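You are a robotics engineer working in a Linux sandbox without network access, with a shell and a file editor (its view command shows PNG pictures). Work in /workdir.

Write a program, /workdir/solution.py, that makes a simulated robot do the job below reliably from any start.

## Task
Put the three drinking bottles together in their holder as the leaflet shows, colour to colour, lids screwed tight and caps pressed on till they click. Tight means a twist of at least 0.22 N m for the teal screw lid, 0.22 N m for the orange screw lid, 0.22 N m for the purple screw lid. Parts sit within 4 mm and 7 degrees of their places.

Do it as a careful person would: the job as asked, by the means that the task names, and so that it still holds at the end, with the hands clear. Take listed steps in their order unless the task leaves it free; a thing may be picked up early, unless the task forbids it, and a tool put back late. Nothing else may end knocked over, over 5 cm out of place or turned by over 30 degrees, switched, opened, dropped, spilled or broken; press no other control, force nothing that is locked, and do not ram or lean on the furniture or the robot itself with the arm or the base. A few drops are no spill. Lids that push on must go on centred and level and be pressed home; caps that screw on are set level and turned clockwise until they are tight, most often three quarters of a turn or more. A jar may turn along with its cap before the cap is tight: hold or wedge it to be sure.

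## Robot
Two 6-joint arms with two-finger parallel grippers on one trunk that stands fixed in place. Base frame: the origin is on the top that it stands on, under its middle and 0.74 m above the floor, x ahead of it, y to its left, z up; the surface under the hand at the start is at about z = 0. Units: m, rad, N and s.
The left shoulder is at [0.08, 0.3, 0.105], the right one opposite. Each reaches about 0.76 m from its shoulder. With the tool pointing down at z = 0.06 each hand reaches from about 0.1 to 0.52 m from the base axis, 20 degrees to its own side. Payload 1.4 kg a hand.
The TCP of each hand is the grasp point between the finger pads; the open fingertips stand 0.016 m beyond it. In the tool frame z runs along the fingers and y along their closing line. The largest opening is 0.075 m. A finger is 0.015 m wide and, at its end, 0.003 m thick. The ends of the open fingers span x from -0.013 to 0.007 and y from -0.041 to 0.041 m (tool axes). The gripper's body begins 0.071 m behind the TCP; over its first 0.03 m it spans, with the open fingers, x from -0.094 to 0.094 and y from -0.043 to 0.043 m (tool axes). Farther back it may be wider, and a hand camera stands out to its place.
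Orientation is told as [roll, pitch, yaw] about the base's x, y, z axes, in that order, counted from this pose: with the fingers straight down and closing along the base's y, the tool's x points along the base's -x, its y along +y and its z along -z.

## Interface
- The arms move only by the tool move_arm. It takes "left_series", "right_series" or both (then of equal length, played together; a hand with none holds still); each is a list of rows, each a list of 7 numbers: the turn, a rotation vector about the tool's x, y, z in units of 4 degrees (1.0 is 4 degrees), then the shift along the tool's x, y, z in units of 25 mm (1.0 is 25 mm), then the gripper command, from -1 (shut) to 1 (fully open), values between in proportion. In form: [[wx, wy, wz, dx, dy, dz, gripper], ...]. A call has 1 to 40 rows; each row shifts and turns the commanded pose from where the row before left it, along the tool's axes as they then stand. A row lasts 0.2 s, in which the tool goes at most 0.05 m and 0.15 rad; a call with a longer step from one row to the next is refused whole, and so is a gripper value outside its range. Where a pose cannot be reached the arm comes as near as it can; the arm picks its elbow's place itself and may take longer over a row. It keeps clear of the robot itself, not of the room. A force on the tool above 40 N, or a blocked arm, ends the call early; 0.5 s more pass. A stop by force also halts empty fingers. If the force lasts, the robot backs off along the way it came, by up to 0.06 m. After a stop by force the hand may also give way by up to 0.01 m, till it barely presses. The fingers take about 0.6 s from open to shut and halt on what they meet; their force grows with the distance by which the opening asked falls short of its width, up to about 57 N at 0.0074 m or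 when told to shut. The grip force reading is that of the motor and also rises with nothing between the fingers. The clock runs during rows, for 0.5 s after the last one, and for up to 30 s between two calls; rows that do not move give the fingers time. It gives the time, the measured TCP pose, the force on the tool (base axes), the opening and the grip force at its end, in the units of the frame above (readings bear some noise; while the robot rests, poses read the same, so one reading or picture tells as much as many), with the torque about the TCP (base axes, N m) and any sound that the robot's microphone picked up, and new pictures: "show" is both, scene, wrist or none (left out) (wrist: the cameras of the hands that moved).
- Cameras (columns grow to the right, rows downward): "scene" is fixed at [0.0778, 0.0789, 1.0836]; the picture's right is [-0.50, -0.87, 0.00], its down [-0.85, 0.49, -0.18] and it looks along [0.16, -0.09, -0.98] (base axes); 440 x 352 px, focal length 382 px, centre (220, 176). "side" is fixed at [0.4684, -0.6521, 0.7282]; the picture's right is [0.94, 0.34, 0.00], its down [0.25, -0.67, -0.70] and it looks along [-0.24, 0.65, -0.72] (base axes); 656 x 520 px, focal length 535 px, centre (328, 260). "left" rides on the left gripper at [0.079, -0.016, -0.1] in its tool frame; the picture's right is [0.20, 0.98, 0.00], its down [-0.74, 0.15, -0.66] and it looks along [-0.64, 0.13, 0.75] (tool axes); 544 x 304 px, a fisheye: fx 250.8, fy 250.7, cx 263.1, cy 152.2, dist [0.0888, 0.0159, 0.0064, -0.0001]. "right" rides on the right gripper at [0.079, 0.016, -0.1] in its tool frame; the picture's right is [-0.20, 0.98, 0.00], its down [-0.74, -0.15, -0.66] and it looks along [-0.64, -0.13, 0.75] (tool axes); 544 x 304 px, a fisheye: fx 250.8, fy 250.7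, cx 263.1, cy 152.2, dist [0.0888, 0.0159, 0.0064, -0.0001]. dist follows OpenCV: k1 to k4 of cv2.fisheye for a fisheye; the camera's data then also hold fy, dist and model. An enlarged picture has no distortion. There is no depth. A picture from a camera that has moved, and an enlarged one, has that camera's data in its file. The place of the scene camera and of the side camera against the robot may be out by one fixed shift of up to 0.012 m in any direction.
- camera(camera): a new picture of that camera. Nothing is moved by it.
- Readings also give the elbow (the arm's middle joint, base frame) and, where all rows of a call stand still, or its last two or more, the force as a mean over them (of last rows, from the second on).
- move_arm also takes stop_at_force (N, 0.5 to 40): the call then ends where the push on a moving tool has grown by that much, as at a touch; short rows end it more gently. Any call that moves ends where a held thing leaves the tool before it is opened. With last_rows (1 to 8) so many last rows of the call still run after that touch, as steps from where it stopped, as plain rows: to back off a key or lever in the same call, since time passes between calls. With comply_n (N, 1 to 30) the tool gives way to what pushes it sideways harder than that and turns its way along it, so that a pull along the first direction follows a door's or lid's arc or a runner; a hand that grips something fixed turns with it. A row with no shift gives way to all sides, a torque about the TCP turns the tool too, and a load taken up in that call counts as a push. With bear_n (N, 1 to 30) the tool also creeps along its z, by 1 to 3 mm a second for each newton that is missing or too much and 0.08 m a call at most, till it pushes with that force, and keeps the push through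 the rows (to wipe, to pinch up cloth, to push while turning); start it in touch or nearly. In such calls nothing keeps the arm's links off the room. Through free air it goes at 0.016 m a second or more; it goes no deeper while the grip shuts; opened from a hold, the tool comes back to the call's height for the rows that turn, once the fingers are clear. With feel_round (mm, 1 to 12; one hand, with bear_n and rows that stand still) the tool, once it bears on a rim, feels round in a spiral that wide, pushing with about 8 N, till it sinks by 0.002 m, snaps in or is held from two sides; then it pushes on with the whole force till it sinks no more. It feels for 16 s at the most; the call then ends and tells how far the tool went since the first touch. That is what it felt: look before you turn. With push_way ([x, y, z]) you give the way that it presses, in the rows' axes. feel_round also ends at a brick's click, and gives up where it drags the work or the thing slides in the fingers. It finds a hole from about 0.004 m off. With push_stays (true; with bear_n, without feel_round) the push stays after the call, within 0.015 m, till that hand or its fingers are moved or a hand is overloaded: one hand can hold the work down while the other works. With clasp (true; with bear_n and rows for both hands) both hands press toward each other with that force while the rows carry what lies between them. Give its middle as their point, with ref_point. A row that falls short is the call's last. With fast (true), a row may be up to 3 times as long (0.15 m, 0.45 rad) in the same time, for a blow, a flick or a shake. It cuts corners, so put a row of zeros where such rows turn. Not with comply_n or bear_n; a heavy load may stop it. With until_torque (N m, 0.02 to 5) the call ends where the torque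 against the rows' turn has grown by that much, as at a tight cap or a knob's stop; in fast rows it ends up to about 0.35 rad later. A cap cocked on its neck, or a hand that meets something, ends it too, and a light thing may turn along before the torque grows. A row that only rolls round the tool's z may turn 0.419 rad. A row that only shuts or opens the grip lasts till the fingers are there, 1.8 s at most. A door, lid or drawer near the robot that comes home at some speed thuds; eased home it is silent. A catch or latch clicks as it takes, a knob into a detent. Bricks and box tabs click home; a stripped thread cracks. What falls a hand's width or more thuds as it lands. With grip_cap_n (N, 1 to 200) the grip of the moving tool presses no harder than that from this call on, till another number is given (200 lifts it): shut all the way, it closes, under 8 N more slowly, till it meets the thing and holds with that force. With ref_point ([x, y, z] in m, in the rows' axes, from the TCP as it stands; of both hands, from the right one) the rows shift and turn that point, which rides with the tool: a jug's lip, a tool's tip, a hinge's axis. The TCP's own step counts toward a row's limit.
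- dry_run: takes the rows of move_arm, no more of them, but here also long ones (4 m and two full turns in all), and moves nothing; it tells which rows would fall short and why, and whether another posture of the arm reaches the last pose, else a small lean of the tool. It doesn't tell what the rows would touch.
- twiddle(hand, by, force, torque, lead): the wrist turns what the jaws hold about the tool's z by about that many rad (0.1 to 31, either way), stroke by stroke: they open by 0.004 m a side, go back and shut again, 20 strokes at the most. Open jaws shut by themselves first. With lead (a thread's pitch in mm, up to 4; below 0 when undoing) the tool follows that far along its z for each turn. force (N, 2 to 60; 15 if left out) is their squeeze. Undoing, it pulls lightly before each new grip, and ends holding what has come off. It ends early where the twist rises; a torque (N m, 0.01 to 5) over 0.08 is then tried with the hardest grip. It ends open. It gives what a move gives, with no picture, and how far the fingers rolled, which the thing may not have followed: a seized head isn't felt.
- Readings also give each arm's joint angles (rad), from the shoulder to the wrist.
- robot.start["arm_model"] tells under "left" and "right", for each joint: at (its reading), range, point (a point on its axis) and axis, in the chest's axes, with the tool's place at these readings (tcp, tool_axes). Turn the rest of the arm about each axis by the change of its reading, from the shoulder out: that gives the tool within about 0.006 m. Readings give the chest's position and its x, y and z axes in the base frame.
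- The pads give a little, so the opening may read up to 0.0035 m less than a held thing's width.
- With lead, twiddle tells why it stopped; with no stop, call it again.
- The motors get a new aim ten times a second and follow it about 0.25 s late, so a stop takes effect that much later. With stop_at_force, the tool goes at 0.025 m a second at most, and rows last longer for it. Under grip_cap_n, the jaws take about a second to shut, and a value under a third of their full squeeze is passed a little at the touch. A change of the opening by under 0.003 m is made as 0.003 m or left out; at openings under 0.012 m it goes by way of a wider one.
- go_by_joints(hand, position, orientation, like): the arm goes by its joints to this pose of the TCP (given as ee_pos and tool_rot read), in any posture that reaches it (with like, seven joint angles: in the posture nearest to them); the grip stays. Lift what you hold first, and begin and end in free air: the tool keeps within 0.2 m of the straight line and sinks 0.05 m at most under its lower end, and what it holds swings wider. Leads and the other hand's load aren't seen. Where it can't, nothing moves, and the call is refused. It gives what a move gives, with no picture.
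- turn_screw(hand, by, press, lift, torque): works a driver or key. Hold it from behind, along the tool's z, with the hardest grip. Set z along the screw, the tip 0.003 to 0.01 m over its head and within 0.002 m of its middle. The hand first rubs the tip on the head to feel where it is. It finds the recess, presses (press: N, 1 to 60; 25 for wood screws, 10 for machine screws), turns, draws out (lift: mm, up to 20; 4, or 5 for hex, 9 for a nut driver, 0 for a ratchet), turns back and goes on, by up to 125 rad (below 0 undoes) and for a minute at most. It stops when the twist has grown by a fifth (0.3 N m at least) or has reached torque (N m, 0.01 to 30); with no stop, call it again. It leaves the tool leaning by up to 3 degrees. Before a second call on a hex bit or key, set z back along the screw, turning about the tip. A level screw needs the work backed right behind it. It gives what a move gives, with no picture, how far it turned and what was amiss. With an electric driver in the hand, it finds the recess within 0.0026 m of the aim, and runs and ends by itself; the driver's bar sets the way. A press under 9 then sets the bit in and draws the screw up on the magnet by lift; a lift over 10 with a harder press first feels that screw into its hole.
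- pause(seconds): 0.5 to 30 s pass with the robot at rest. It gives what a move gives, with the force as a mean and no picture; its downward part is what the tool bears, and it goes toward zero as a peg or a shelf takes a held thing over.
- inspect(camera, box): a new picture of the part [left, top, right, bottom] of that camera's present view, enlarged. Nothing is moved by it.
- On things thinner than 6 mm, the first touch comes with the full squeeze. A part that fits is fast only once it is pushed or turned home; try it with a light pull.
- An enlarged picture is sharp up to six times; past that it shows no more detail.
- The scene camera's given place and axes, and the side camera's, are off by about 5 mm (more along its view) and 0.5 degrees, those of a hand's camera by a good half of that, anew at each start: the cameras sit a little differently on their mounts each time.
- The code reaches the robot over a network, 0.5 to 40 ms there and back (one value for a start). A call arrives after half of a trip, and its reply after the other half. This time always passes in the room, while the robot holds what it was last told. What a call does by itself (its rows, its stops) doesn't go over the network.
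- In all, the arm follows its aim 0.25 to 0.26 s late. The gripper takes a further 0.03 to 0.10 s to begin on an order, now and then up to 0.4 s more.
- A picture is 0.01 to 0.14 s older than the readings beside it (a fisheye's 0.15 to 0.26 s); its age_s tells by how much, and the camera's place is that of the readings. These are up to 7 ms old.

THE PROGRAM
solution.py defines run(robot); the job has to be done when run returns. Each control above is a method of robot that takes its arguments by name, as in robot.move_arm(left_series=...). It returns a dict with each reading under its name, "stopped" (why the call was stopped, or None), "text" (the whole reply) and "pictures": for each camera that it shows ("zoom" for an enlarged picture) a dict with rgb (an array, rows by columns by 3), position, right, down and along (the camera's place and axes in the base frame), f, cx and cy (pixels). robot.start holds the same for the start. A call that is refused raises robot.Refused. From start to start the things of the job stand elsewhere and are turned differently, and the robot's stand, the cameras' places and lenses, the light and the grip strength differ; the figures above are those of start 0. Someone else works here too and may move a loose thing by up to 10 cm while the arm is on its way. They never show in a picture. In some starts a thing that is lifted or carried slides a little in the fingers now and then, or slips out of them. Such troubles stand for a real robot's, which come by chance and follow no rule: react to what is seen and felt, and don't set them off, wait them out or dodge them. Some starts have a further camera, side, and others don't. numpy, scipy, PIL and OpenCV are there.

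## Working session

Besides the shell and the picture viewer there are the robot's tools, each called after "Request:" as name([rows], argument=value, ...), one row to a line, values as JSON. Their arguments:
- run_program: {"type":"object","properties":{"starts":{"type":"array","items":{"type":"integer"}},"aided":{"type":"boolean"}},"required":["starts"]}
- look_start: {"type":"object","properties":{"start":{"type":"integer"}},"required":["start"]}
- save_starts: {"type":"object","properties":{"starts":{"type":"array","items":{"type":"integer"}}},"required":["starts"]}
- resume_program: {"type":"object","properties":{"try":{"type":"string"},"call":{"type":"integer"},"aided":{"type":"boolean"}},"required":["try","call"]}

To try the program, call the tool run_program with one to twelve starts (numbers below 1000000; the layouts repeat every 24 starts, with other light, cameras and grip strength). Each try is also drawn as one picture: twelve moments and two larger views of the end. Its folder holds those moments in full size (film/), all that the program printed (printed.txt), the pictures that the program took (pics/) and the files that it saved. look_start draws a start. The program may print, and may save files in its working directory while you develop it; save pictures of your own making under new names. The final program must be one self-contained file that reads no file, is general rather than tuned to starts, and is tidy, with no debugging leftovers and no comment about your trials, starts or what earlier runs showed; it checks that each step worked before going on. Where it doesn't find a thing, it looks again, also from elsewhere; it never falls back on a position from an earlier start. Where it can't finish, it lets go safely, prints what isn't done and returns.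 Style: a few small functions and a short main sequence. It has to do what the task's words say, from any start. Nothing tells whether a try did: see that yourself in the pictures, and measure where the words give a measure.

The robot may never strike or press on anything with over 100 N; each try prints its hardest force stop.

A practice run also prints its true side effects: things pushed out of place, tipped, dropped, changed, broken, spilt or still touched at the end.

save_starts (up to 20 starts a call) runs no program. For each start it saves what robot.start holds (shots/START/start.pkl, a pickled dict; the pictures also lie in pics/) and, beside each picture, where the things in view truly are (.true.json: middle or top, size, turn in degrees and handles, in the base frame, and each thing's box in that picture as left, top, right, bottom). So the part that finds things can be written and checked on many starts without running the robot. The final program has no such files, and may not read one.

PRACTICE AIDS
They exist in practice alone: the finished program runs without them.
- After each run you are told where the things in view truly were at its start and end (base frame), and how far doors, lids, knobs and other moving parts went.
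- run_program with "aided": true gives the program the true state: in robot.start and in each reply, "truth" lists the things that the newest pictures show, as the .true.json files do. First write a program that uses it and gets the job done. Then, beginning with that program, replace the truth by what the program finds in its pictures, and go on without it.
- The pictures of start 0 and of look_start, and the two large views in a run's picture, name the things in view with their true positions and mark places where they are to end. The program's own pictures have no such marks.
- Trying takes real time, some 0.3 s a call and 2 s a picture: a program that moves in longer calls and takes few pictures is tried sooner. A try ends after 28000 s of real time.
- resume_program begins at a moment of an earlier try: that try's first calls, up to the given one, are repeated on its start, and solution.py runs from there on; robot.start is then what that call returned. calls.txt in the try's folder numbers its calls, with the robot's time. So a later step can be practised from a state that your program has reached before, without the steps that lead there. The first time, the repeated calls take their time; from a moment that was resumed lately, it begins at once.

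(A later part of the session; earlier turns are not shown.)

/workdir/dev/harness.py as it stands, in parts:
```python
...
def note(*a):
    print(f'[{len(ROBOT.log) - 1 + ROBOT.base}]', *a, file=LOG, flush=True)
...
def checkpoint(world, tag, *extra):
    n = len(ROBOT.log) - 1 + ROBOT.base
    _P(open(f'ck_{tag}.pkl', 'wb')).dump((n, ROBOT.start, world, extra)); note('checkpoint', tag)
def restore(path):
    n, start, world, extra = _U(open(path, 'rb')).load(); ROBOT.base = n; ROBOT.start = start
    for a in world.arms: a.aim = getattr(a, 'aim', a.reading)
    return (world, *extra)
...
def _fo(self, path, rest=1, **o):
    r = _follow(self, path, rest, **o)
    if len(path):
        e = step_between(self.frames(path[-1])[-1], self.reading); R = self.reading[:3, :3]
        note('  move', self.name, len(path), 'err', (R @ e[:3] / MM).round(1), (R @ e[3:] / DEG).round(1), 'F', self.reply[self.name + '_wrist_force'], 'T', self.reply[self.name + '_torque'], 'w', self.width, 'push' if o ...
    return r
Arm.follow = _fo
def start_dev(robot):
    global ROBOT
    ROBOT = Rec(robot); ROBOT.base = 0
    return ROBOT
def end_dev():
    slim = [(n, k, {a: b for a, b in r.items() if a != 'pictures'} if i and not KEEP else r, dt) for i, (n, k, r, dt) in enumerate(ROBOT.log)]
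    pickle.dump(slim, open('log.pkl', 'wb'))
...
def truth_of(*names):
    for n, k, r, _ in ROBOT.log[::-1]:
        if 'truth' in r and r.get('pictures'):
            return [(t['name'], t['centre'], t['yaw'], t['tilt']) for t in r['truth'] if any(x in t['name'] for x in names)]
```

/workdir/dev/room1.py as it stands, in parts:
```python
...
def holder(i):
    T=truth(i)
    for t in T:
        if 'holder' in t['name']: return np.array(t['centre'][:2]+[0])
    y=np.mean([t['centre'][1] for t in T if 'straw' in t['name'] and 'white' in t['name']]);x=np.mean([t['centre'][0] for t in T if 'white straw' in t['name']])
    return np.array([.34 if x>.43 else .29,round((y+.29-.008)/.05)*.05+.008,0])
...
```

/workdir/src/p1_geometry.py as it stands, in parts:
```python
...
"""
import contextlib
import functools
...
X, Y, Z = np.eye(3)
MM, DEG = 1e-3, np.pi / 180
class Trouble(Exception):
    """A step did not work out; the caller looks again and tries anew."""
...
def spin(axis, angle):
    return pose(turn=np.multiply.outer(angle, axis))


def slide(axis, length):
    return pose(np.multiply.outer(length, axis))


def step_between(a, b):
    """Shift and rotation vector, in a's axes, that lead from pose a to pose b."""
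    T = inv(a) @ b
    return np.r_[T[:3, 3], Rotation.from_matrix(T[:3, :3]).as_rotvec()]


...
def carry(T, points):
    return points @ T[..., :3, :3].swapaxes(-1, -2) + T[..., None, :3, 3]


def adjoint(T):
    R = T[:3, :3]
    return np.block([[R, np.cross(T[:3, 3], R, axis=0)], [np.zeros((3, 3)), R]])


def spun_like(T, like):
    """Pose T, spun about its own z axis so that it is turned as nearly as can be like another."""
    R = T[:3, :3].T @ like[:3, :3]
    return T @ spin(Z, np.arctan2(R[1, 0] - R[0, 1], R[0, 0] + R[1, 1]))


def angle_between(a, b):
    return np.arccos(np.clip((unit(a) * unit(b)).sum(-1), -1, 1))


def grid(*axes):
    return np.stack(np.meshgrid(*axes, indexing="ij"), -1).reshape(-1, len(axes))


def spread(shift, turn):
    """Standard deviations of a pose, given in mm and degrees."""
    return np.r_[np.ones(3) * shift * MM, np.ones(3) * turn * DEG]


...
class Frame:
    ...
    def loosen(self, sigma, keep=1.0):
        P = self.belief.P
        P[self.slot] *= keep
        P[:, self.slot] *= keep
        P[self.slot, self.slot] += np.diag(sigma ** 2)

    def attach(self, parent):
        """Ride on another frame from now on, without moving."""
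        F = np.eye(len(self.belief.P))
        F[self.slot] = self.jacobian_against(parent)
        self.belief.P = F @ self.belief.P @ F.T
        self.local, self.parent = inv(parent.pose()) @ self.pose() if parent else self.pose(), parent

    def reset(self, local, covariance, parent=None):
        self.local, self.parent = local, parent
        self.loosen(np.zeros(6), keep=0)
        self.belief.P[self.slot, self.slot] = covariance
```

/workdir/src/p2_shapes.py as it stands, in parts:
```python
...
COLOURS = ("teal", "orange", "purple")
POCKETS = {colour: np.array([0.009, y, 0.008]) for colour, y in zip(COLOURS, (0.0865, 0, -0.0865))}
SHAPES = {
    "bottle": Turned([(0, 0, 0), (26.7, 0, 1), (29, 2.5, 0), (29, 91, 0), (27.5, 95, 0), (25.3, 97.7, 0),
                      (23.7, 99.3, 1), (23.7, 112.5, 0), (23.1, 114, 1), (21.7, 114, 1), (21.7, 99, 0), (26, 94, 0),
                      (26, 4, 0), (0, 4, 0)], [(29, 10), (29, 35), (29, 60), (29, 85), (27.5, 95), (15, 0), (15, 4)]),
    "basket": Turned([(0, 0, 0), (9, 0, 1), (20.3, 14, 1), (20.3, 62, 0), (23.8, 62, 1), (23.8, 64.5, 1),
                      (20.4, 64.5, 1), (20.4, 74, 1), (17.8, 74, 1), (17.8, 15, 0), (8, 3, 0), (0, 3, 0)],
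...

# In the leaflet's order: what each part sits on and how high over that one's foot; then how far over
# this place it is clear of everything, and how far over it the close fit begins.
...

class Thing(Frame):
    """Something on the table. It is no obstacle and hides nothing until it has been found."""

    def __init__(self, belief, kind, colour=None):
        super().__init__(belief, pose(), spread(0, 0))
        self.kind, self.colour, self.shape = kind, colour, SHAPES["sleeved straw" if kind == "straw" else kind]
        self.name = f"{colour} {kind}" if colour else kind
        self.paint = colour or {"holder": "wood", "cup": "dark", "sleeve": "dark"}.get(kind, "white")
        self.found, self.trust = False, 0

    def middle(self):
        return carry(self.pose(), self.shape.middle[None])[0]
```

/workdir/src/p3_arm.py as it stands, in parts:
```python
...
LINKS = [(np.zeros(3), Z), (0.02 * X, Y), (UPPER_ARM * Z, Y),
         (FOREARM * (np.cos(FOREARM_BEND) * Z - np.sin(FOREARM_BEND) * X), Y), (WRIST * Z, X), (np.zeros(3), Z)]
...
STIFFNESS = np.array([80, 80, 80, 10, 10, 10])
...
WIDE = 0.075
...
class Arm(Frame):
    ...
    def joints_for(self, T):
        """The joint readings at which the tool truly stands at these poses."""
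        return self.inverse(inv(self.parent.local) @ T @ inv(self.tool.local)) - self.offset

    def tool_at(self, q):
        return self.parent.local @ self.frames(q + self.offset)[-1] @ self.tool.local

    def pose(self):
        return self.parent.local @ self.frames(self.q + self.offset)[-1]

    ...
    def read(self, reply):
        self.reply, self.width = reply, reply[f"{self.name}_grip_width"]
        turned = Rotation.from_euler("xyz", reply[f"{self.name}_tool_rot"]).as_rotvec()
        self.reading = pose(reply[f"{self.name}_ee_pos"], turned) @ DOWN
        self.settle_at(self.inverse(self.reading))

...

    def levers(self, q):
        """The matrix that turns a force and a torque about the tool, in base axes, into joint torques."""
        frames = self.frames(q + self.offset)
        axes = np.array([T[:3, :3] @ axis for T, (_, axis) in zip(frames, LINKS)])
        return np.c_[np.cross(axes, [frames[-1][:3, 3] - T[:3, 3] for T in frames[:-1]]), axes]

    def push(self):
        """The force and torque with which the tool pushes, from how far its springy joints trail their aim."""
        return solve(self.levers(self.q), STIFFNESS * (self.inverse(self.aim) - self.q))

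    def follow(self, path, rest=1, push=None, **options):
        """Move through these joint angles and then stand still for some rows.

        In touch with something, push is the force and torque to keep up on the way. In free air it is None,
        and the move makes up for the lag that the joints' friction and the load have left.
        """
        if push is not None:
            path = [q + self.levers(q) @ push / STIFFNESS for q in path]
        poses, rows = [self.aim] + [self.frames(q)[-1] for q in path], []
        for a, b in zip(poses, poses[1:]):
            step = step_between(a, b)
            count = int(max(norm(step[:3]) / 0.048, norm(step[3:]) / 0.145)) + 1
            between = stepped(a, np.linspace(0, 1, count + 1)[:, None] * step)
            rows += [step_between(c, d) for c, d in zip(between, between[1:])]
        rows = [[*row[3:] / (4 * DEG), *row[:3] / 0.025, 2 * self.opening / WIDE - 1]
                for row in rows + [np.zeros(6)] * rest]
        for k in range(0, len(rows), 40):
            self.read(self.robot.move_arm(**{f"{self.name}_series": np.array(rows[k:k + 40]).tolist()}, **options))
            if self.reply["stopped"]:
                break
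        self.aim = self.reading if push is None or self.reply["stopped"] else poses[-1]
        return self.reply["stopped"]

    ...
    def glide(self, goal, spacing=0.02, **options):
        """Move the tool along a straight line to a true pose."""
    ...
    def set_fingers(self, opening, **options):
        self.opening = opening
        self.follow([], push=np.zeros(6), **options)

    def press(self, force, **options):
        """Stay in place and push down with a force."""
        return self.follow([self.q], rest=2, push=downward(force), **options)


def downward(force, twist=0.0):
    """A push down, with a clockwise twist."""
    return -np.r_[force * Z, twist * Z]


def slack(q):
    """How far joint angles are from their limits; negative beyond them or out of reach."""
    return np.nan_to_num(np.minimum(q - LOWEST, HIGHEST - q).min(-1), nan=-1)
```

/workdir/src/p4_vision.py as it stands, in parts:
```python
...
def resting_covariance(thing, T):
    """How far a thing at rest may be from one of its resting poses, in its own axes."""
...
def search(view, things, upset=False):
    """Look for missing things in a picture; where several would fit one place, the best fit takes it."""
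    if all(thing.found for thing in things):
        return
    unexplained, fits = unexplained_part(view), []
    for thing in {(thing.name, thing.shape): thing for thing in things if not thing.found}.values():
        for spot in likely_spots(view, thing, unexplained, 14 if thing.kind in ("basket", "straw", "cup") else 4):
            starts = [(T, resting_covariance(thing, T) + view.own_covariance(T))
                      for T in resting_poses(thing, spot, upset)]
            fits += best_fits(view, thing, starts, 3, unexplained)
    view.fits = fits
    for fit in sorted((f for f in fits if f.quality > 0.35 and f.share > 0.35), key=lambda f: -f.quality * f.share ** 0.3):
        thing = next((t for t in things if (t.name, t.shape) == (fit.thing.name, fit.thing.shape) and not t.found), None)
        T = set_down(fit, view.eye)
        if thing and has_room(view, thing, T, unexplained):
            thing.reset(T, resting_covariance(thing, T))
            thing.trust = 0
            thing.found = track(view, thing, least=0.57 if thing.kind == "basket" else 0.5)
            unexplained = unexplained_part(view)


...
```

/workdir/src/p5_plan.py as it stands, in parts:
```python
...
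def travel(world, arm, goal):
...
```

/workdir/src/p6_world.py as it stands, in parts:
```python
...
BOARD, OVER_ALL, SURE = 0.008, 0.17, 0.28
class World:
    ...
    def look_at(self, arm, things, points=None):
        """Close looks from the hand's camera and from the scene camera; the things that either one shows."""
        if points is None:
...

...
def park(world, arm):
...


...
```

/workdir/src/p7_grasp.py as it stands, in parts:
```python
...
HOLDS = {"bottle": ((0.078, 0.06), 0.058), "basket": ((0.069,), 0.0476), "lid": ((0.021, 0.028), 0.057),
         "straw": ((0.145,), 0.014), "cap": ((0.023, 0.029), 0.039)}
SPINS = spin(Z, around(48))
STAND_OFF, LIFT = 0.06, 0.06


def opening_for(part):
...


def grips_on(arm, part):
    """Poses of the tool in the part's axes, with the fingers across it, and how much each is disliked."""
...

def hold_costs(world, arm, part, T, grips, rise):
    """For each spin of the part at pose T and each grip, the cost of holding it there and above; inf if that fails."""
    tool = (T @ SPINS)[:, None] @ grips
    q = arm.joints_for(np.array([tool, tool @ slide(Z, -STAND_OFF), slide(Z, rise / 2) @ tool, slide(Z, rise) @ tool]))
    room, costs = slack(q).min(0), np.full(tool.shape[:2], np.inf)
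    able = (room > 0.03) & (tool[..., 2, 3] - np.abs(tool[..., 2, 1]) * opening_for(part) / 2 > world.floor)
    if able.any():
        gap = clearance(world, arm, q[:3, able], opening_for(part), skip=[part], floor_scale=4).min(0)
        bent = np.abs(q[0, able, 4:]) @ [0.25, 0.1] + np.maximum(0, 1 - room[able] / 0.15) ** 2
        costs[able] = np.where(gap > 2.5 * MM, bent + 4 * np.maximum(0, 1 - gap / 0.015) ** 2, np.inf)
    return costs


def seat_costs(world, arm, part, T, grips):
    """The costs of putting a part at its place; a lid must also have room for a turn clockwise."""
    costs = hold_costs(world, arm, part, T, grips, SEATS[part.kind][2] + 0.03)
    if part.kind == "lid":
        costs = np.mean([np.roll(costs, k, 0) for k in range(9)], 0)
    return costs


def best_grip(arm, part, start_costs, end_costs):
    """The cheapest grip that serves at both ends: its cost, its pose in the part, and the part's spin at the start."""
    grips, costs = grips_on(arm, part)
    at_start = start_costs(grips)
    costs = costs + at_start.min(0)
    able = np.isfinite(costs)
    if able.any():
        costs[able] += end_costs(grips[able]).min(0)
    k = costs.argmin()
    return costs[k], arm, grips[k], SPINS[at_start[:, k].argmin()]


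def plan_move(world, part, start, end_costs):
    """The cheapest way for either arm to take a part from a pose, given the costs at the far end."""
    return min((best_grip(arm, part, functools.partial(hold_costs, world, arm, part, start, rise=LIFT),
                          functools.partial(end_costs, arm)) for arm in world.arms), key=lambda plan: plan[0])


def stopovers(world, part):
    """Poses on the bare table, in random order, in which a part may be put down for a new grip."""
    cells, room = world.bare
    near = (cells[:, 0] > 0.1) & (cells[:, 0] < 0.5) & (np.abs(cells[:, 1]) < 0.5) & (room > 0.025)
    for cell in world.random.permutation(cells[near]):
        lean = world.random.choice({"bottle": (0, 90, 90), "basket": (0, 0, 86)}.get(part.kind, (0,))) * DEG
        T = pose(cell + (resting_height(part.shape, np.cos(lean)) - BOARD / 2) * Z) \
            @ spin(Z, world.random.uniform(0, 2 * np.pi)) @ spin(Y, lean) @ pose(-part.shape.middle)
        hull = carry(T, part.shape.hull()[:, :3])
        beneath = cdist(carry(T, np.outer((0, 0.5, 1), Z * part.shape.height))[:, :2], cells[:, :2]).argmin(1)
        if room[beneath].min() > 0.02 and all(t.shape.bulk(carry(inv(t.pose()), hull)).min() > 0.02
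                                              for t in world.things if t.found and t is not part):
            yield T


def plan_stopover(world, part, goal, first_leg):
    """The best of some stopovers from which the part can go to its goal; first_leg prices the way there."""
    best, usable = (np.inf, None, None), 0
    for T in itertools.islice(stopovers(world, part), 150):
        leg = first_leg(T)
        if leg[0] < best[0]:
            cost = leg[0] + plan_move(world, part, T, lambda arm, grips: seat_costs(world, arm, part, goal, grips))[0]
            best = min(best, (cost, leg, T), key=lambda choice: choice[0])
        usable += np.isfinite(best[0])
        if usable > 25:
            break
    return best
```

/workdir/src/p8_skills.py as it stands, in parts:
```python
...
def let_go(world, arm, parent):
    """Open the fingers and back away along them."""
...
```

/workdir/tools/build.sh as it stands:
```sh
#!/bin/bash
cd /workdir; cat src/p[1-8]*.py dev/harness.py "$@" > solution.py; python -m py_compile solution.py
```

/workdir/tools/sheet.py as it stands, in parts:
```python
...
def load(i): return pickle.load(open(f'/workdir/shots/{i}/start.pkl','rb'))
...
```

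```bash
cd /workdir && python - <<'E'
p='src/p3_arm.py';s=open(p).read()
a=s.index('    def levers(');b=s.index('    def follow(')
s=s[:a]+'''    def strained(self, q, push):
        """The aim at which the springy joints, held at q, push with this force and torque (base axes)."""
        frames = self.frames(q + self.offset)
        axes = np.stack([T[..., :3, :3] @ axis for T, (_, axis) in zip(frames, LINKS)], -2)
        arms = np.stack([frames[-1][..., :3, 3] - T[..., :3, 3] for T in frames[:-1]], -2)
        return q + (np.cross(axes, arms) @ push[:3] + axes @ push[3:]) / STIFFNESS

'''+s[b:]
s=s.replace('''            path = [q + self.levers(q) @ push / STIFFNESS for q in path]''','''            path = [self.strained(q, push) for q in path]''')
a=s.index('    def press(');b=s.index('def downward')
s=s[:a]+'''    def press(self, force):
        """Push down on the spot and ease off again; returns the reply at the full force."""
        q = self.q
        self.follow(np.linspace(q, self.strained(q, downward(force)), 5)[1:], rest=2, push=downward(0))
        reply = self.reply
        self.follow([q], push=downward(0))
        return reply


'''+s[b:]
s=s.replace('''def downward(force, twist=0.0):
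    """A push down, with a clockwise twist."""
    return -np.r_[force * Z, twist * Z]
''','''def downward(force):
    return np.r_[-force * Z, 0, 0, 0]
''')
s=s.replace('push=np.zeros(6), **options)','push=downward(0), **options)')
open(p,'w').write(s)

p='src/p7_grasp.py';s=open(p).read()
s=s.replace('def hold_costs(world, arm, part, T, grips, rise):','def hold_costs(world, arm, part, T, grips, rise, force=0):')
s=s.replace('''    room, costs = slack(q).min(0), np.full(tool.shape[:2], np.inf)
''','''    room, costs = slack(q).min(0), np.full(tool.shape[:2], np.inf)
''')
s=s.replace('''        costs[able] = np.where(gap > 2.5 * MM, bent + 4 * np.maximum(0, 1 - gap / 0.015) ** 2, np.inf)
''','''        aim = arm.strained(q[0, able], downward(force))
        give = norm(arm.tool_at(aim)[:, :3, 3] - tool[able][:, :3, 3], axis=1) / MOST_GIVE
        costs[able] = np.where((gap > 2.5 * MM) & (give < 1) & (slack(aim) > -0.05),
                               bent + give ** 2 + 4 * np.maximum(0, 1 - gap / 0.015) ** 2, np.inf)
''')
s=s.replace('STAND_OFF, LIFT = 0.06, 0.06','STAND_OFF, LIFT = 0.06, 0.06\nMOST_GIVE = 0.125')
s=s.replace('''        costs = np.mean([np.roll(costs, k, 0) for k in range(9)], 0)''','''        costs = np.mean([np.roll(costs, k, 0) for k in range(5)], 0)''')
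open(p,'w').write(s)

p='dev/harness.py';s=open(p).read()
s=s.replace("'push' if o.get('push') is not None else '', self.push().round(2) if o.get('push') is not None else '', r or '', [l for l in self.reply['text'].split('\\n') if not l.startswith(('clock', 'left', 'right', 'chest'))] or '')","'push' if o.get('push') is not None else '', [l[:110] for l in self.reply['text'].split('\\n') if not l.startswith(('clock', 'left', 'right', 'chest', 'stops so'))] or '')")
s=s.replace("    if len(path):","    if len(path) or r or 'sound' in self.reply['text']:\n        path = path if len(path) else [self.q]")
open(p,'w').write(s)
E
cat >> src/p8_skills.py <<'E'


def plan_stroke(world, lid, bottle):
    """The arm, and the tool's poses in the bottle's axes, for the best clockwise stroke on a lid."""
    grips = slide(Z, 0.129) @ spin(Y, np.pi - np.arange(0, 41, 5) * DEG)
    best = (0, None, None)
    for arm in world.arms:
        costs = hold_costs(world, arm, lid, bottle.pose(), grips, 0, BEARING)
        worth = np.maximum(1 - costs / 2, -100)
        runs = np.cumsum([np.roll(worth, k, 0) for k in range(26)], 0)
        length, first, grip = np.unravel_index(runs.argmax(), runs.shape)
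        if length >= 3 and runs.max() > best[0]:
            best = runs.max(), arm, SPINS[first - np.arange(length + 1)] @ grips[grip]
    if best[1] is None:
        raise Trouble(f"no room to turn the {lid.name}")
    return best[1:]


BEARING = 28
E
cat > dev/x6.py <<'E'
def tell(robot, arm):
    robot.camera(camera=arm.name); note([t[1:] for t in truth_of('teal drinking', 'teal screw', 'holder')])
def run(robot):
    robot = start_dev(robot)
    try:
        world, arm, part = restore('/workdir/runs/012_start5/ck_lidon.pkl')
        bottle = world.parts['bottle'][0]
        arm.follow([arm.q], push=downward(0))
        let_go(world, arm, bottle); park(world, arm)
        arm, stroke = plan_stroke(world, part, bottle)
        note(arm.name, len(stroke), stroke[0][:3, 2])
        first = bottle.pose() @ stroke[0]
        arm.set_fingers(WIDE)
        travel(world, arm, arm.joints_for(first @ slide(Z, -STAND_OFF)))
        for back in (0.025, 0):
            world.look_at(arm, [part, bottle])
            arm.glide(bottle.pose() @ stroke[0] @ slide(Z, -back))
        note(part.local[:3, 2:].T)
        for k, force in enumerate([6] * 7 + [6, 12, 20, 28, 28]):
            arm.glide(bottle.pose() @ stroke[0])
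            arm.set_fingers(0)
            path = arm.joints_for(bottle.pose() @ stroke)
            for half in np.array_split(path, 3) if k > 6 else [path]:
                arm.follow(half, push=downward(force), rest=2); tell(robot, arm)
            arm.follow(path[-1:], push=downward(0))
            arm.set_fingers(WIDE)
            arm.follow(path[::-1])
        world.look_at(arm, [part, bottle]); note(part.local[:3, 2:].T)
        arm.glide(arm.tool.pose() @ slide(Z, -STAND_OFF))
        world.look_at(arm, [part, bottle]); note(part.local[:3, 2:].T)
        park(world, arm)
        checkpoint(world, 'screwed')
    finally:
        end_dev()
E
tools/build.sh dev/x6.py
```

```text
(no output)
```

Request:
resume_program(try="012_start5", call=176, aided=true)

```text
start 5: the program ran to its end; ended at 386 s after 122 calls; force stops 0; side effects: none; picture: runs/017_start5/film.png
truly, at the start (base frame, m): teal drinking bottle middle [0.428, 0.298, 0.065], turned -90.0 degrees; white fruit basket middle [0.182, 0.268, 0.037], turned 53.0 degrees; white straw middle [0.46, -0.205, 0.083], turned -88.0 degrees; orange drinking bottle middle [0.48, 0.191, 0.065], turned 168.0 degrees; white fruit basket middle [0.306, 0.298, 0.045], turned -90.0 degrees; white straw middle [0.463, -0.281, 0.083], turned -88.0 degrees; purple drinking bottle middle [0.436, 0.393, 0.065], turned 171.0 degrees; white fruit basket middle [0.375, 0.198, 0.045], turned -106.0 degrees; white straw middle [0.465, -0.357, 0.083], turned -88.0 degrees; teal screw lid middle [0.378, -0.36, 0.026], turned -88.0 degrees; teal dust cap middle [0.288, -0.39, 0.026], turned -50.0 degrees; orange screw lid middle [0.373, -0.208, 0.026], turned -88.0 degrees; orange dust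 cap middle [0.225, -0.41, 0.022], turned 86.0 degrees; purple screw lid middle [0.376, -0.284, 0.026], turned -88.0 degrees; purple dust cap middle [0.296, -0.278, 0.026], turned 135.0 degrees; grey bottle board middle [0.368, 0.298, 0.025], turned -90.0 degrees
truly, at the end (base frame, m): teal drinking bottle middle [0.35, 0.095, 0.065], turned -19.0 degrees; white fruit basket middle [0.182, 0.268, 0.037], turned 53.0 degrees; white straw middle [0.46, -0.205, 0.083], turned -88.0 degrees; orange drinking bottle middle [0.349, 0.008, 0.065], turned 141.0 degrees; white fruit basket middle [0.306, 0.298, 0.045], turned -90.0 degrees; white straw middle [0.463, -0.281, 0.083], turned -88.0 degrees; purple drinking bottle middle [0.436, 0.393, 0.065], turned 171.0 degrees; white fruit basket middle [0.35, 0.095, 0.097], turned -18.0 degrees; white straw middle [0.465, -0.357, 0.083], turned -88.0 degrees; teal screw lid middle [0.35, 0.095, 0.128], turned 37.0 degrees; teal dust cap middle [0.288, -0.39, 0.026], turned -50.0 degrees; orange screw lid middle [0.373, -0.208, 0.026], turned -88.0 degrees; orange dust cap middle [0.225, -0.41, 0.022], turned 86.0 degrees; purple screw lid middle [0.376, -0.284, 0.026], turned -88.0 degrees; purple dust cap middle [0.296, -0.278, 0.026], turned 135.0 degrees; grey bottle board middle [0.368, 0.298, 0.025], turned -90.0 degrees
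```

```bash
cd /workdir && cut -c1-280 runs/017_start5/notes.txt | grep -v -e "w 0.07" -e " 1 err" | sed -e 's/, (\[0.34, 0.008, 0.017\], -90.0, 0)//' -e 's/move left//' | tr -d '()' | awk '{ if ($0 ~ /err|see/) printf "\n%s", $0; else printf " %s", $0}' | tr -s ' '
```

```text
 [180] left 16 [ 0.2348 0.3514 -0.9063]
[183] see hand tB:88 oB:63 tL:78
[184] see scene H:72 tB:none tL:72
[186] see hand tB:88 oB:65 tL:78
[187] see scene H:75 tB:none tL:none [188] [[-0.0011 -0.0086 1. ] [-0. -0.0008 0.1124]]
[191] 16 err [-0.9 -1.1 -0.3] [-0.1 -0.1 0.4] F [-0.5, 0.0, 4.5] T [0.07, 0.12, 0.06] w 0.0558 push [192] [[0.349, 0.094, 0.065], -125.0, 1, [0.348, 0.094, 0.137], -171.0, 1]
[198] 16 err [-0.4 -2.1 -1.9] [ 0.1 -0.1 0.3] F [-0.7, 0.0, 4.1] T [0.01, 0.03, 0.03] w 0.0558 push [199] [[0.349, 0.094, 0.065], -126.0, 0, [0.349, 0.094, 0.136], 76.0, 0]
[205] 16 err [ 0.1 -0.5 -1.8] [0.2 0.4 0.2] F [-1.5, -0.6, 3.9] T [-0.01, -0.05, 0.03] w 0.0552 push [206] [[0.349, 0.094, 0.065], -128.0, 0, [0.349, 0.094, 0.135], -36.0, 0]
[212] 16 err [-0.4 -0.9 -1.6] [0. 0.1 0.6] F [-1.4, -0.1, 4.9] T [0.04, 0.06, 0.02] w 0.0542 push [213] [[0.349, 0.094, 0.065], -129.0, 0, [0.349, 0.094, 0.134], -148.0, 0]
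[219] 16 err [-0.2 -1.2 -1.7] [-0. 0. 0.3] F [-1.3, 0.1, 3.9] T [0.04, 0.01, 0.02] w 0.0558 push [220] [[0.349, 0.094, 0.065], -130.0, 0, [0.349, 0.094, 0.133], 100.0, 0]
[226] 16 err [-0.2 -1.9 -1.4] [0.1 0.3 0.1] F [-1.6, -0.5, 3.8] T [-0.01, 0.03, 0.02] w 0.0558 push [227] [[0.349, 0.094, 0.065], -131.0, 0, [0.349, 0.094, 0.132], -13.0, 0]
[233] 16 err [-0.8 0.1 -1.5] [-0.3 0.1 0.4] F [-1.4, 0.0, 2.9] T [0.02, -0.01, 0.03] w 0.0549 push [234] [[0.349, 0.094, 0.065], -131.0, 1, [0.348, 0.095, 0.131], -125.0, 1]
[240] 6 err [ 0.1 -1.6 -0.5] [0.2 0. 0.4] F [1.9, -1.2, 7.3] T [-0.02, 0.12, 0.01] w 0.0549 push [241] [[0.35, 0.094, 0.065], -131.0, 0, [0.349, 0.093, 0.131], -160.0, 1]
[242] 5 err [-0.1 -0.9 -1.1] [-0.1 0. 0.7] F [-1.8, -1.1, 3.9] T [0.0, 0.1, 0.05] w 0.0549 push [243] [[0.349, 0.094, 0.065], -132.0, 1, [0.349, 0.094, 0.131], 162.0, 1]
[244] 5 err [-0.5 -1.6 -1.4] [0.2 0.1 0.9] F [-0.5, -0.1, 5.9] T [0.02, 0.09, 0.03] w 0.0549 push [245] [[0.349, 0.093, 0.065], -133.0, 1, [0.349, 0.094, 0.13], 125.0, 1]
[251] 6 err [-0.1 -1. -1.5] [0.4 0.3 0. ] F [1.2, -0.4, 10.7] T [0.12, 0.1, 0.06] w 0.0558 push [252] [[0.35, 0.093, 0.065], -134.0, 0, [0.35, 0.094, 0.13], 87.0, 0]
[253] 5 err [ 0. -0.6 -1.9] [0.2 0.1 0.3] F [0.2, -0.5, 10.5] T [0.19, 0.11, 0.02] w 0.0558 push [254] [[0.35, 0.094, 0.065], -134.0, 0, [0.349, 0.094, 0.13], 50.0, 0]
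[255] 5 err [ 0.1 -0.7 -2.3] [0.4 0.2 0.3] F [-1.7, 0.1, 9.8] T [0.04, 0.04, 0.04] w 0.0558 push [256] [[0.35, 0.093, 0.065], -134.0, 0, [0.35, 0.093, 0.129], 12.0, 0]
[262] 6 err [-1. -0. -3.3] [0.8 0.3 0.6] F [0.0, -1.6, 19.2] T [0.08, 0.04, 0.06] w 0.0558 push [263] [[0.349, 0.094, 0.065], -134.0, 0, [0.349, 0.094, 0.129], -25.0, 0]
[264] 5 err [-0.5 -0.7 -3.6] [0.8 0.2 0.8] F [-1.3, 0.7, 17.9] T [0.0, -0.04, 0.0] w 0.0558 push [265] [[0.349, 0.094, 0.065], -135.0, 0, [0.349, 0.094, 0.128], -62.0, 0]
[266] 5 err [-0.6 0.2 -3.6] [0.8 0.5 1.6] F [-2.3, 0.2, 17.7] T [0.06, -0.14, 0.22] w 0.0555 push [267] [[0.35, 0.095, 0.065], -157.0, 0, [0.35, 0.095, 0.128], -99.0, 0]
[273] 6 err [-3.1 1.7 -8. ] [0.8 1.1 2.1] F [-2.5, -0.3, 23.0] T [0.23, -0.19, 0.37] w 0.0542 push [274] [[0.349, 0.095, 0.065], 168.0, 0, [0.349, 0.095, 0.128], -135.0, 0]
[275] 5 err [-2.2 1.8 -8.1] [0.9 1.4 2.4] F [-1.2, -0.4, 23.3] T [-0.13, -0.29, 0.36] w 0.0542 push [276] [[0.35, 0.095, 0.065], 131.0, 0, [0.35, 0.095, 0.128], -172.0, 0]
[277] 5 err [-1.7 0.7 -7.8] [0.9 1.6 2.2] F [-1.5, -0.5, 24.3] T [-0.18, -0.03, 0.28] w 0.0542 push [278] [[0.351, 0.094, 0.065], 94.0, 0, [0.351, 0.094, 0.128], 150.0, 0]
[284] 6 err [-4.5 1.9 -8.4] [1.3 2. 2.9] F [0.0, -2.2, 24.2] T [0.11, -0.22, 0.39] w 0.0552 push [285] [[0.349, 0.094, 0.065], 58.0, 0, [0.349, 0.095, 0.128], 114.0, 0]
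[286] 5 err [-3.6 2.8 -8.6] [1.8 1.8 2.3] F [-1.6, 0.1, 22.9] T [-0.21, -0.31, 0.23] w 0.0552 push [287] [[0.35, 0.095, 0.065], 20.0, 0, [0.35, 0.095, 0.128], 76.0, 0]
[288] 5 err [-1.9 2.2 -8.5] [2.3 1.6 2.1] F [-2.9, 0.8, 21.8] T [-0.27, -0.47, 0.41] w 0.0552 push [289] [[0.351, 0.095, 0.065], -18.0, 0, [0.351, 0.095, 0.128], 38.0, 0]
[293] see hand tB:66 oB:66 tL!:19
[294] see scene H:71 tB:none tL:none [294] [[-0.0011 -0.0083 1. ] [-0. -0.0008 0.1124]]
[296] see hand tB:67 oB:60 tL!:22
[297] see scene H:69 tB:67 tL!:29 [297] [[-0.0011 -0.008 1. ] [-0. -0.0008 0.1124]] [298] checkpoint screwed
```

```bash
cd /workdir && python - <<'E'
p='src/p2_shapes.py';s=open(p).read()
a=s.index("# In the leaflet's order");b=s.index('class Thing(')
s=s[:a]+'''# In the leaflet's order: what each part sits on and how high over that one's foot. Then how far over this
# place the part is still clear of everything, where the close fit begins, and where the fingers leave it.
Seat = collections.namedtuple("Seat", "on height clear fit leave")
SEATS = {"bottle": Seat("holder", 0.008, 0.026, 0.026, 0), "basket": Seat("bottle", 0.052, 0.062, 0.058, 0.016),
         "lid": Seat("bottle", 0.103, 0.023, 0.0135, 0.009), "straw": Seat("lid", -0.092, 0.128, 0.128, 0),
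         "cap": Seat("lid", 0.029, 0.029, 0.007, 0)}


'''+s[b:]
s=s.replace('np.array([0.009, y, 0.008])','np.array([0.0085, y, 0])').replace('(0.0865, 0, -0.0865)','(0.087, 0, -0.087)')
open(p,'w').write(s)
p='src/p1_geometry.py';s=open(p).read()
s=s.replace('import contextlib','import collections\nimport contextlib')
s=s.replace('''    def attach(self, parent):''','''    def loosen_in(self, axes, sigma):
        """Add doubt that is given in the axes of another pose."""
        A = adjoint(inv(self.pose()) @ axes)
        self.belief.P[self.slot, self.slot] += A * sigma ** 2 @ A.T

    def attach(self, parent):''')
open(p,'w').write(s)
p='src/p7_grasp.py';s=open(p).read()
a=s.index('def seat_costs(');b=s.index('def best_grip(')
s=s[:a]+'''def seat_costs(world, part, T, arm, grips):
    """The costs of putting a part at its place; a lid needs room for a turn, and a cap a firm arm."""
    costs = hold_costs(world, arm, part, T, grips, SEATS[part.kind].clear + 0.03, CAP_PUSH * (part.kind == "cap"))
    return np.mean([np.roll(costs, k, 0) for k in range(7 if part.kind == "lid" else 1)], 0)


def table_costs(world, part, T, arm, grips):
    return hold_costs(world, arm, part, T, grips, LIFT)


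'''+s[b:]
a=s.index('def best_grip(');b=s.index('def stopovers(')
s=s[:a]+'''def plan_move(world, part, start, end_costs):
    """The cheapest way to take a part from a pose: the cost, the arm, the grip and the part's spin at the start."""
    plans = []
    for arm in world.arms:
        grips, costs = grips_on(arm, part)
        at_start = table_costs(world, part, start, arm, grips)
        costs = costs + at_start.min(0)
        able = np.isfinite(costs)
        if able.any():
            costs[able] += end_costs(arm, grips[able]).min(0)
        k = costs.argmin()
        plans.append((costs[k], arm, grips[k], SPINS[at_start[:, k].argmin()]))
    return min(plans, key=lambda plan: plan[0])


'''+s[b:]
s=s.replace('plan_move(world, part, T, lambda arm, grips: seat_costs(world, arm, part, goal, grips))[0]','plan_move(world, part, T, functools.partial(seat_costs, world, part, goal))[0]')
s=s.replace('MOST_GIVE = 0.125','MOST_GIVE, CAP_PUSH, LID_PUSH = 0.125, 25, 34')
s+='''

def plan_stroke(world, lid):
    """The arm, and the tool's poses in the bottle's axes, for the best clockwise stroke on a lid."""
    grips = slide(Z, SEATS["lid"].height + 0.026) @ spin(Y, np.pi - np.arange(0, 41, 5) * DEG)
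    best = (0, None, None)
    for arm in world.arms:
        worth = np.maximum(1 - hold_costs(world, arm, lid, lid.parent.pose(), grips, 0, LID_PUSH) / 2.5, -100)
        runs = np.cumsum([np.roll(worth, k, 0) for k in range(26)], 0)
        length, first, grip = np.unravel_index(runs.argmax(), runs.shape)
        if length >= 3 and runs.max() > best[0]:
            best = runs.max(), arm, SPINS[first - np.arange(length + 1)] @ grips[grip]
    if best[1] is None:
        raise Trouble(f"no room to turn the {lid.name}")
    return best[1:]
'''
open(p,'w').write(s)
E
cat > src/p8_skills.py <<'E'


# ---------------------------------------------------------------------------------------------- handling

def reach_for(world, arm, part, anchor, grip):
    """Bring the open fingers round a part, with two looks on the way; the grip is given in the anchor's axes."""
    planned = anchor.pose()
    arm.set_fingers(opening_for(part))
    travel(world, arm, arm.joints_for(planned @ grip @ slide(Z, -STAND_OFF)))
    for back in (0.025, 0):
        if part not in world.look_at(arm, [part]):
            part.trust = min(part.trust, 0.1)
            raise Trouble(f"the {part.name} does not show where it was")
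        if arm.glide(spun_like(anchor.pose(), planned) @ grip @ slide(Z, -back)):
            raise Trouble(f"the hand met something on its way to the {part.name}")
    if norm(step_between(arm.tool.pose(), spun_like(anchor.pose(), planned) @ grip)[:3]) > 1.5 * MM:
        arm.glide(spun_like(anchor.pose(), planned) @ grip)


def close_on(arm, part):
    arm.set_fingers(0)
    note("width", arm.width, arm.reply[f"{arm.name}_finger_force"])
    if abs(arm.width - HOLDS[part.kind][1] + 2 * MM) > 7 * MM:
        part.trust = 0
        raise Trouble(f"the fingers closed to {arm.width / MM:.0f} mm on the {part.name}")


def pick(world, arm, part, grip):
    """Grip a part and lift it. From then on it rides with the tool, centred between the fingers."""
    reach_for(world, arm, part, part, grip)
    close_on(arm, part)
    if part.shape is SHAPES["sleeved straw"]:
        sleeve = Thing(world.belief, "sleeve")
        sleeve.reset(part.pose(), spread(1, 1))
        part.shape, sleeve.found, sleeve.trust = SHAPES["straw"], True, SURE
        world.things.append(sleeve)
    held = inv(arm.tool.pose()) @ part.pose()
    centre = carry(held, inv(held)[2, 3] * Z[None])[0]
    held = pose(centre * [1, 0, 1], np.cross(held[:3, 2], held[:3, 2] * [1, 0, 1])) @ pose(-centre) @ held
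    part.reset(held, spread(0, 0), arm.tool)
    part.loosen_in(arm.tool.pose(), spread([2, 0.6, 2], [1.5, 2.5, 1.5]))
    arm.load = part
    carry_to(arm, slide(Z, LIFT) @ part.pose())


def check_hold(arm):
    if arm.width < HOLDS[arm.load.kind][1] - 0.009:
        raise Trouble(f"the {arm.load.name} slipped out of the fingers")


def carry_to(arm, T, **options):
    """Move the held part along a straight line to a pose."""
    stopped = arm.glide(spun_like(T, arm.load.pose()) @ inv(arm.load.local), **options)
    check_hold(arm)
    if stopped:
        raise Trouble(f"the {arm.load.name} met something: {stopped}")


def bring_over(world, arm, T, costs, rise):
    """Carry the held part to a point over a pose, turned as the costs favour."""
    travel(world, arm, arm.joints_for(slide(Z, rise) @ T @ SPINS[costs.argmin()] @ inv(arm.load.local)))
    check_hold(arm)


def misfit(part, T):
    """How far a part is beside and above a pose, and how far it leans from it."""
    here = inv(T) @ part.pose()
    return norm(here[:2, 3]), here[2, 3], angle_between(here[:3, 2], Z)


def watch(world, arm, *others):
    """Look at the held part, which may have slid in the fingers, and at what lies round its foot."""
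    part = arm.load
    for slid in (1, 6, 15):
        part.loosen_in(arm.tool.pose(), slid * spread([0.5, 0.05, 0.5], [0.1, 0.7, 0.1]))
        shown = world.look_at(arm, [part, *others], part.pose()[:3, 3] + 0.04 * grid(*[(-1, 1)] * 3))
        if part in shown:
            return shown
    raise Trouble(f"the {part.name} does not show in the fingers")


def line_up(world, arm, seat, local, height, tolerance):
    """Hold the part about that high over its place, and correct and look until it is centred and level."""
    part = arm.load
    for _ in range(5):
        for sink in np.linspace(3 * MM, 0, 5):
            carry_to(arm, seat.pose() @ local @ slide(Z, height + sink))
            beside, above, _ = misfit(part, seat.pose() @ local)
            if beside < 0.7 * tolerance and above < height + 5 * MM:
                break
        watch(world, arm, seat)
        beside, above, lean = misfit(part, seat.pose() @ local)
        note("line up", np.array([beside / MM, above / MM, lean / DEG]))
        if beside < tolerance and lean < 1.2 * DEG:
            return


def touch_down(arm, T):
    """Lower the held part a little beyond a pose, so that it bears lightly on what it meets, and ease off."""
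    carry_to(arm, slide(Z, -6 * MM) @ T, push=downward(0), spacing=0.012)
    arm.follow([arm.q], push=downward(0))


def insert(world, arm, seat, local):
    """Line the held part up with its seat and lower it in; where it lands on the rim, try anew."""
    part, heights = arm.load, SEATS[arm.load.kind]
    seat.loosen(spread([0.5, 0.5, 0.2], 0.2))
    if seat not in watch(world, arm, seat) and world.holder not in world.look_at(arm, [world.holder]):
        world.holder.trust = min(world.holder.trust, 0.1)
        raise Trouble(f"the {seat.name} does not show where it was")
    if heights.clear - heights.fit > 8 * MM:
        line_up(world, arm, seat, local, heights.clear + 6 * MM, 2 * MM)
    trial = max(heights.fit - 0.012, heights.leave)
    for _ in range(5):
        line_up(world, arm, seat, local, heights.fit + 4 * MM, (2 if part.kind == "basket" else 0.7) * MM)
        touch_down(arm, seat.pose() @ local @ slide(Z, trial))
        seat.loosen(spread([0.3, 0.3, 0.1], 0.2))
        watch(world, arm, seat)
        beside, above, lean = misfit(part, seat.pose() @ local)
        note("trial", np.array([beside / MM, above / MM, lean / DEG]), truth_of(part.kind))
        if above < (heights.fit + trial) / 2 or part.kind == "cap":
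            if trial > heights.leave:
                touch_down(arm, seat.pose() @ local @ slide(Z, heights.leave))
            return
    raise Trouble(f"the {part.name} does not go in")


def let_go(arm, local, parent=None):
    """Open the fingers and back away along them; the part is expected to settle at that pose."""
    part, arm.load = arm.load, None
    arm.set_fingers(opening_for(part))
    part.reset(local, spread([1.5, 1.5, 3], 1.5), parent)
    arm.glide(arm.tool.pose() @ slide(Z, -STAND_OFF))
E
python - <<'E'
p='/workdir/src/p1_geometry.py';s=open(p).read()
a=s.index('    def reset(')
s=s[:a]+'''    def reset(self, local, sigma, parent=None):
        self.local, self.parent = local, parent
        self.loosen(sigma, keep=0)
'''
open(p,'w').write(s)
p='/workdir/src/p4_vision.py';s=open(p).read()
s=s.replace('''            thing.reset(T, resting_covariance(thing, T))
''','''            thing.reset(T, spread(0, 0))
            view.world.belief.P[thing.slot, thing.slot] = resting_covariance(thing, T)
''')
open(p,'w').write(s)
E
cat > dev/x7.py <<'E'
def bring(world, part, seat, local):
    goal = seat.pose() @ local
    costs = functools.partial(seat_costs, world, part, goal)
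    cost, arm, grip, turn = plan_move(world, part, part.pose(), costs)
    note('plan', part.name, cost, arm.name, grip[:3, 2:].T.ravel())
    pick(world, arm, part, turn @ grip)
    bring_over(world, arm, goal, costs(arm, inv(part.local)[None]), SEATS[part.kind].clear + .03)
    insert(world, arm, seat, local)
    return arm
def run(robot):
    global CAP_PUSH
    CAP_PUSH = 15
    robot = start_dev(robot)
    try:
        world, = restore('/workdir/runs/017_start5/ck_screwed.pkl')
        lid = world.parts['lid'][0]; lid.reset(slide(Z, .103), spread(1, 1), lid.parent)
        part = world.parts['straw'][0]; local = slide(Z, -.092)
        arm = bring(world, part, lid, local)
        note(misfit(part, lid.pose() @ local))
        let_go(arm, local, lid); world.look_at(arm, [part, lid]); note(part.local[:3, 2:].T, truth_of('straw', 'teal screw'))
        park(world, arm)
        checkpoint(world, 'straw')
        part = world.parts['cap'][0]; local = slide(Z, .029)
        arm = bring(world, part, lid, local)
        checkpoint(world, 'cap', arm, part)
        for f in (5, 9, 13, 17, 21):
            arm.press(f); watch(world, arm, lid); note(f, misfit(part, lid.pose() @ local), truth_of('teal dust', 'teal screw'))
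        let_go(arm, local, lid); world.look_at(arm, [part, lid]); note(part.local[:3, 2:].T)
    finally:
        end_dev()
E
tools/build.sh dev/x7.py
```

```text
(no output)
```

Request:
resume_program(try="017_start5", call=298, aided=true)

```text
start 5: the program crashed; ended at 424 s after 43 calls; force stops 0; side effects: none; picture: runs/018_start5/film.png
truly, at the start (base frame, m): teal drinking bottle middle [0.428, 0.298, 0.065], turned -90.0 degrees; white fruit basket middle [0.182, 0.268, 0.037], turned 53.0 degrees; white straw middle [0.46, -0.205, 0.083], turned -88.0 degrees; orange drinking bottle middle [0.48, 0.191, 0.065], turned 168.0 degrees; white fruit basket middle [0.306, 0.298, 0.045], turned -90.0 degrees; white straw middle [0.463, -0.281, 0.083], turned -88.0 degrees; purple drinking bottle middle [0.436, 0.393, 0.065], turned 171.0 degrees; white fruit basket middle [0.375, 0.198, 0.045], turned -106.0 degrees; white straw middle [0.465, -0.357, 0.083], turned -88.0 degrees; teal screw lid middle [0.378, -0.36, 0.026], turned -88.0 degrees; teal dust cap middle [0.288, -0.39, 0.026], turned -50.0 degrees; orange screw lid middle [0.373, -0.208, 0.026], turned -88.0 degrees; orange dust cap middle [0.225, -0.41, 0.022], turned 86.0 degrees; purple screw lid middle [0.376, -0.284, 0.026], turned -88.0 degrees; purple dust cap middle [0.296, -0.278, 0.026], turned 135.0 degrees; grey bottle board middle [0.368, 0.298, 0.025], turned -90.0 degrees
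truly, at the end (base frame, m): teal drinking bottle middle [0.35, 0.095, 0.065], turned -18.0 degrees; white fruit basket middle [0.182, 0.268, 0.037], turned 53.0 degrees; white straw middle [0.351, 0.095, 0.093], turned -43.0 degrees; orange drinking bottle middle [0.349, 0.008, 0.065], turned 141.0 degrees; white fruit basket middle [0.306, 0.298, 0.045], turned -90.0 degrees; white straw middle [0.463, -0.281, 0.083], turned -88.0 degrees; purple drinking bottle middle [0.436, 0.393, 0.065], turned 171.0 degrees; white straw middle [0.465, -0.357, 0.083], turned -88.0 degrees; teal screw lid middle [0.35, 0.095, 0.128], turned 38.0 degrees; teal dust cap middle [0.288, -0.39, 0.026], turned -50.0 degrees; orange screw lid middle [0.373, -0.208, 0.026], turned -88.0 degrees; orange dust cap middle [0.225, -0.41, 0.022], turned 86.0 degrees; purple screw lid middle [0.376, -0.284, 0.026], turned -88.0 degrees; purple dust cap middle [0.296, -0.278, 0.026], turned 135.0 degrees; grey straw board middle [0.371, -0.284, 0.027], turned -88.0 degrees; grey bottle board middle [0.368, 0.298, 0.025], turned -90.0 degrees
Traceback (most recent call last):
  File "solution.py", line 1410, in run
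    arm = bring(world, part, lid, local)
  File "solution.py", line 1392, in bring
    pick(world, arm, part, turn @ grip)
    ~~~~^^^^^^^^^^^^^^^^^^^^^^^^^^^^^^^
  File "solution.py", line 1225, in pick
    close_on(arm, part)
    ~~~~~~~~^^^^^^^^^^^
  File "solution.py", line 1219, in close_on
    raise Trouble(f"the fingers closed to {arm.width / MM:.0f} mm on the {part.name}")
<run_path>.Trouble: the fingers closed to 0 mm on the teal cap
```

```bash
cd /workdir && cut -c1-250 runs/018_start5/notes.txt | sed -e 's/ F \[[^]]*\] T \[[^]]*\] w \(0.[0-9]*\)  *$/ \1/' | tr -s ' '
```

```text
[298] plan straw 0.6217842415420671 right [ 0.9848 0. -0.1736 0. 0. 0.145 ]
[300] move right 9 err [ 1.1 -3.3 0.8] [-0. 0. -0.1] 0.036
[301] see hand F:89 S:86
[302] see scene oL:65 pL:58 S:62 S:58
[303] move right 2 err [-1.4 0.1 -3.1] [ 0.1 0.3 -0.1] 0.036
[304] see hand F:87 S:86
[305] see scene oL:68 S:60 S:60
[306] move right 2 err [ 0.1 0.7 -0.6] [-0.1 0.2 0.3] 0.036
[307] width 0.0127 59.9
[308] move right 4 err [ 0.5 1.2 -1.6] [-0.1 0.1 -0.1] 0.0127
[309] move right 9 err [-2.4 -1.7 2.3] [ 0.3 -0.4 -0.2] 0.0127
[310] see hand tL:none S:80
[311] see scene H:66 tB:79 oB:59 tL:74 S:84
[312] move right 2 err [0.5 0.7 1.2] [-0.4 0.1 -0.2] 0.0127
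[313] move right 1 err [-0. 1.3 -1.7] [-0.3 0.1 0.5] 0.0127
[314] move right 1 err [ 0.2 0.6 -1.2] [-0.1 0. -0.1] 0.0127
[315] see hand tL:none S:83
[316] see scene H:69 tB:80 oB:69 tL:70 S:86
[316] line up [ 1.2019 131.9528 0.2231]
[317] move right 1 err [ 0.6 -1.2 -2.7] [-0.3 0.2 -0. ] 0.0127
[318] move right 1 err [ 0.3 -0.1 0.4] [0.2 0. 0.1] 0.0127
[319] see hand tL:none S:82
[320] see scene H:70 tB:82 oB:68 tL:67 S:87
[320] line up [ 0.6454 134.6797 0.2294]
[321] move right 3 err [-0.3 -0. 2.8] [ 0.3 -0.3 0.1] F [0.4, 1.6, 1.5] T [-0.02, 0.04, -0.02] w 0.0127 push 
[322] move right 1 err [-0.2 -0.1 0.9] [-0. 0. -0.1] F [-0.2, 0.0, -1.0] T [0.04, 0.01, 0.02] w 0.0127 push 
[323] see hand F:68 tL:none S:81
[324] see scene H:68 tB:78 oB:71 tL:71 S:87
[324] trial [ 0.5292 113.5051 0.3324] [('white straw', [0.351, 0.095, 0.208], -44.0, 1), ('white straw', [0.463, -0.281, 0.083], -88.0, 0), ('white straw', [0.465, -0.357, 0.083], -88.0, 0)]
[325] move right 10 err [0.6 1.4 5.2] [ 0.6 -0.5 -0.1] F [-1.0, 0.0, 1.2] T [-0.02, 0.02, -0.01] w 0.0127 push 
[326] move right 1 err [-0.2 0.3 0.1] [-0. 0.1 0.1] F [-0.2, -1.1, -0.5] T [0.0, -0.03, 0.0] w 0.0127 push 
[326] (np.float64(0.0036214451553848812), np.float64(-0.00046964405882168186), np.float64(0.01403082310872296))
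[328] move right 4 err [-0.3 3.1 5.6] [ 0.7 -0.5 -0.2] 0.0357
[329] see hand tL:92 S:none
[330] see scene H:67 tB:73 oB:71 tL:75 S:76
[330] [[ 0.0013 -0.0018 1. ]
 [ 0. 0.0004 -0.0922]] [('white straw', [0.351, 0.095, 0.093], -43.0, 0), ('white straw', [0.463, -0.281, 0.083], -88.0, 0), ('white straw', [0.465, -0.357, 0.083], -88.0, 0), ('teal screw lid', [0.35, 0.095, 0.128], 38.0, 0)]
[331] move right 12 err [ 3.2 -2.4 -2.1] [-0.4 0.1 0.1] 0.0357
[331] checkpoint straw
[331] plan teal cap 0.9182817558499766 right [ 0.6428 0. -0.766 0. 0. 0.029 ]
[333] move right 6 err [ 2. 11.6 31. ] [0.7 0. 3.6] 0.0605
[334] see hand tC:86
[335] see scene tC:77 pC:66
[336] move right 4 err [-17.4 18.4 53. ] [ 0.8 -0.1 3.2] 0.0605
[337] see hand tC:87
[338] see scene tC:78 pC:65
[339] move right 5 err [-32. 24. 72.] [ 0.8 -0.2 3.2] 0.0605
[340] move right 5 err [-32. 24. 71.9] [ 0.8 -0.2 3.2] 0.0605
[341] width 0.0 41.5
```

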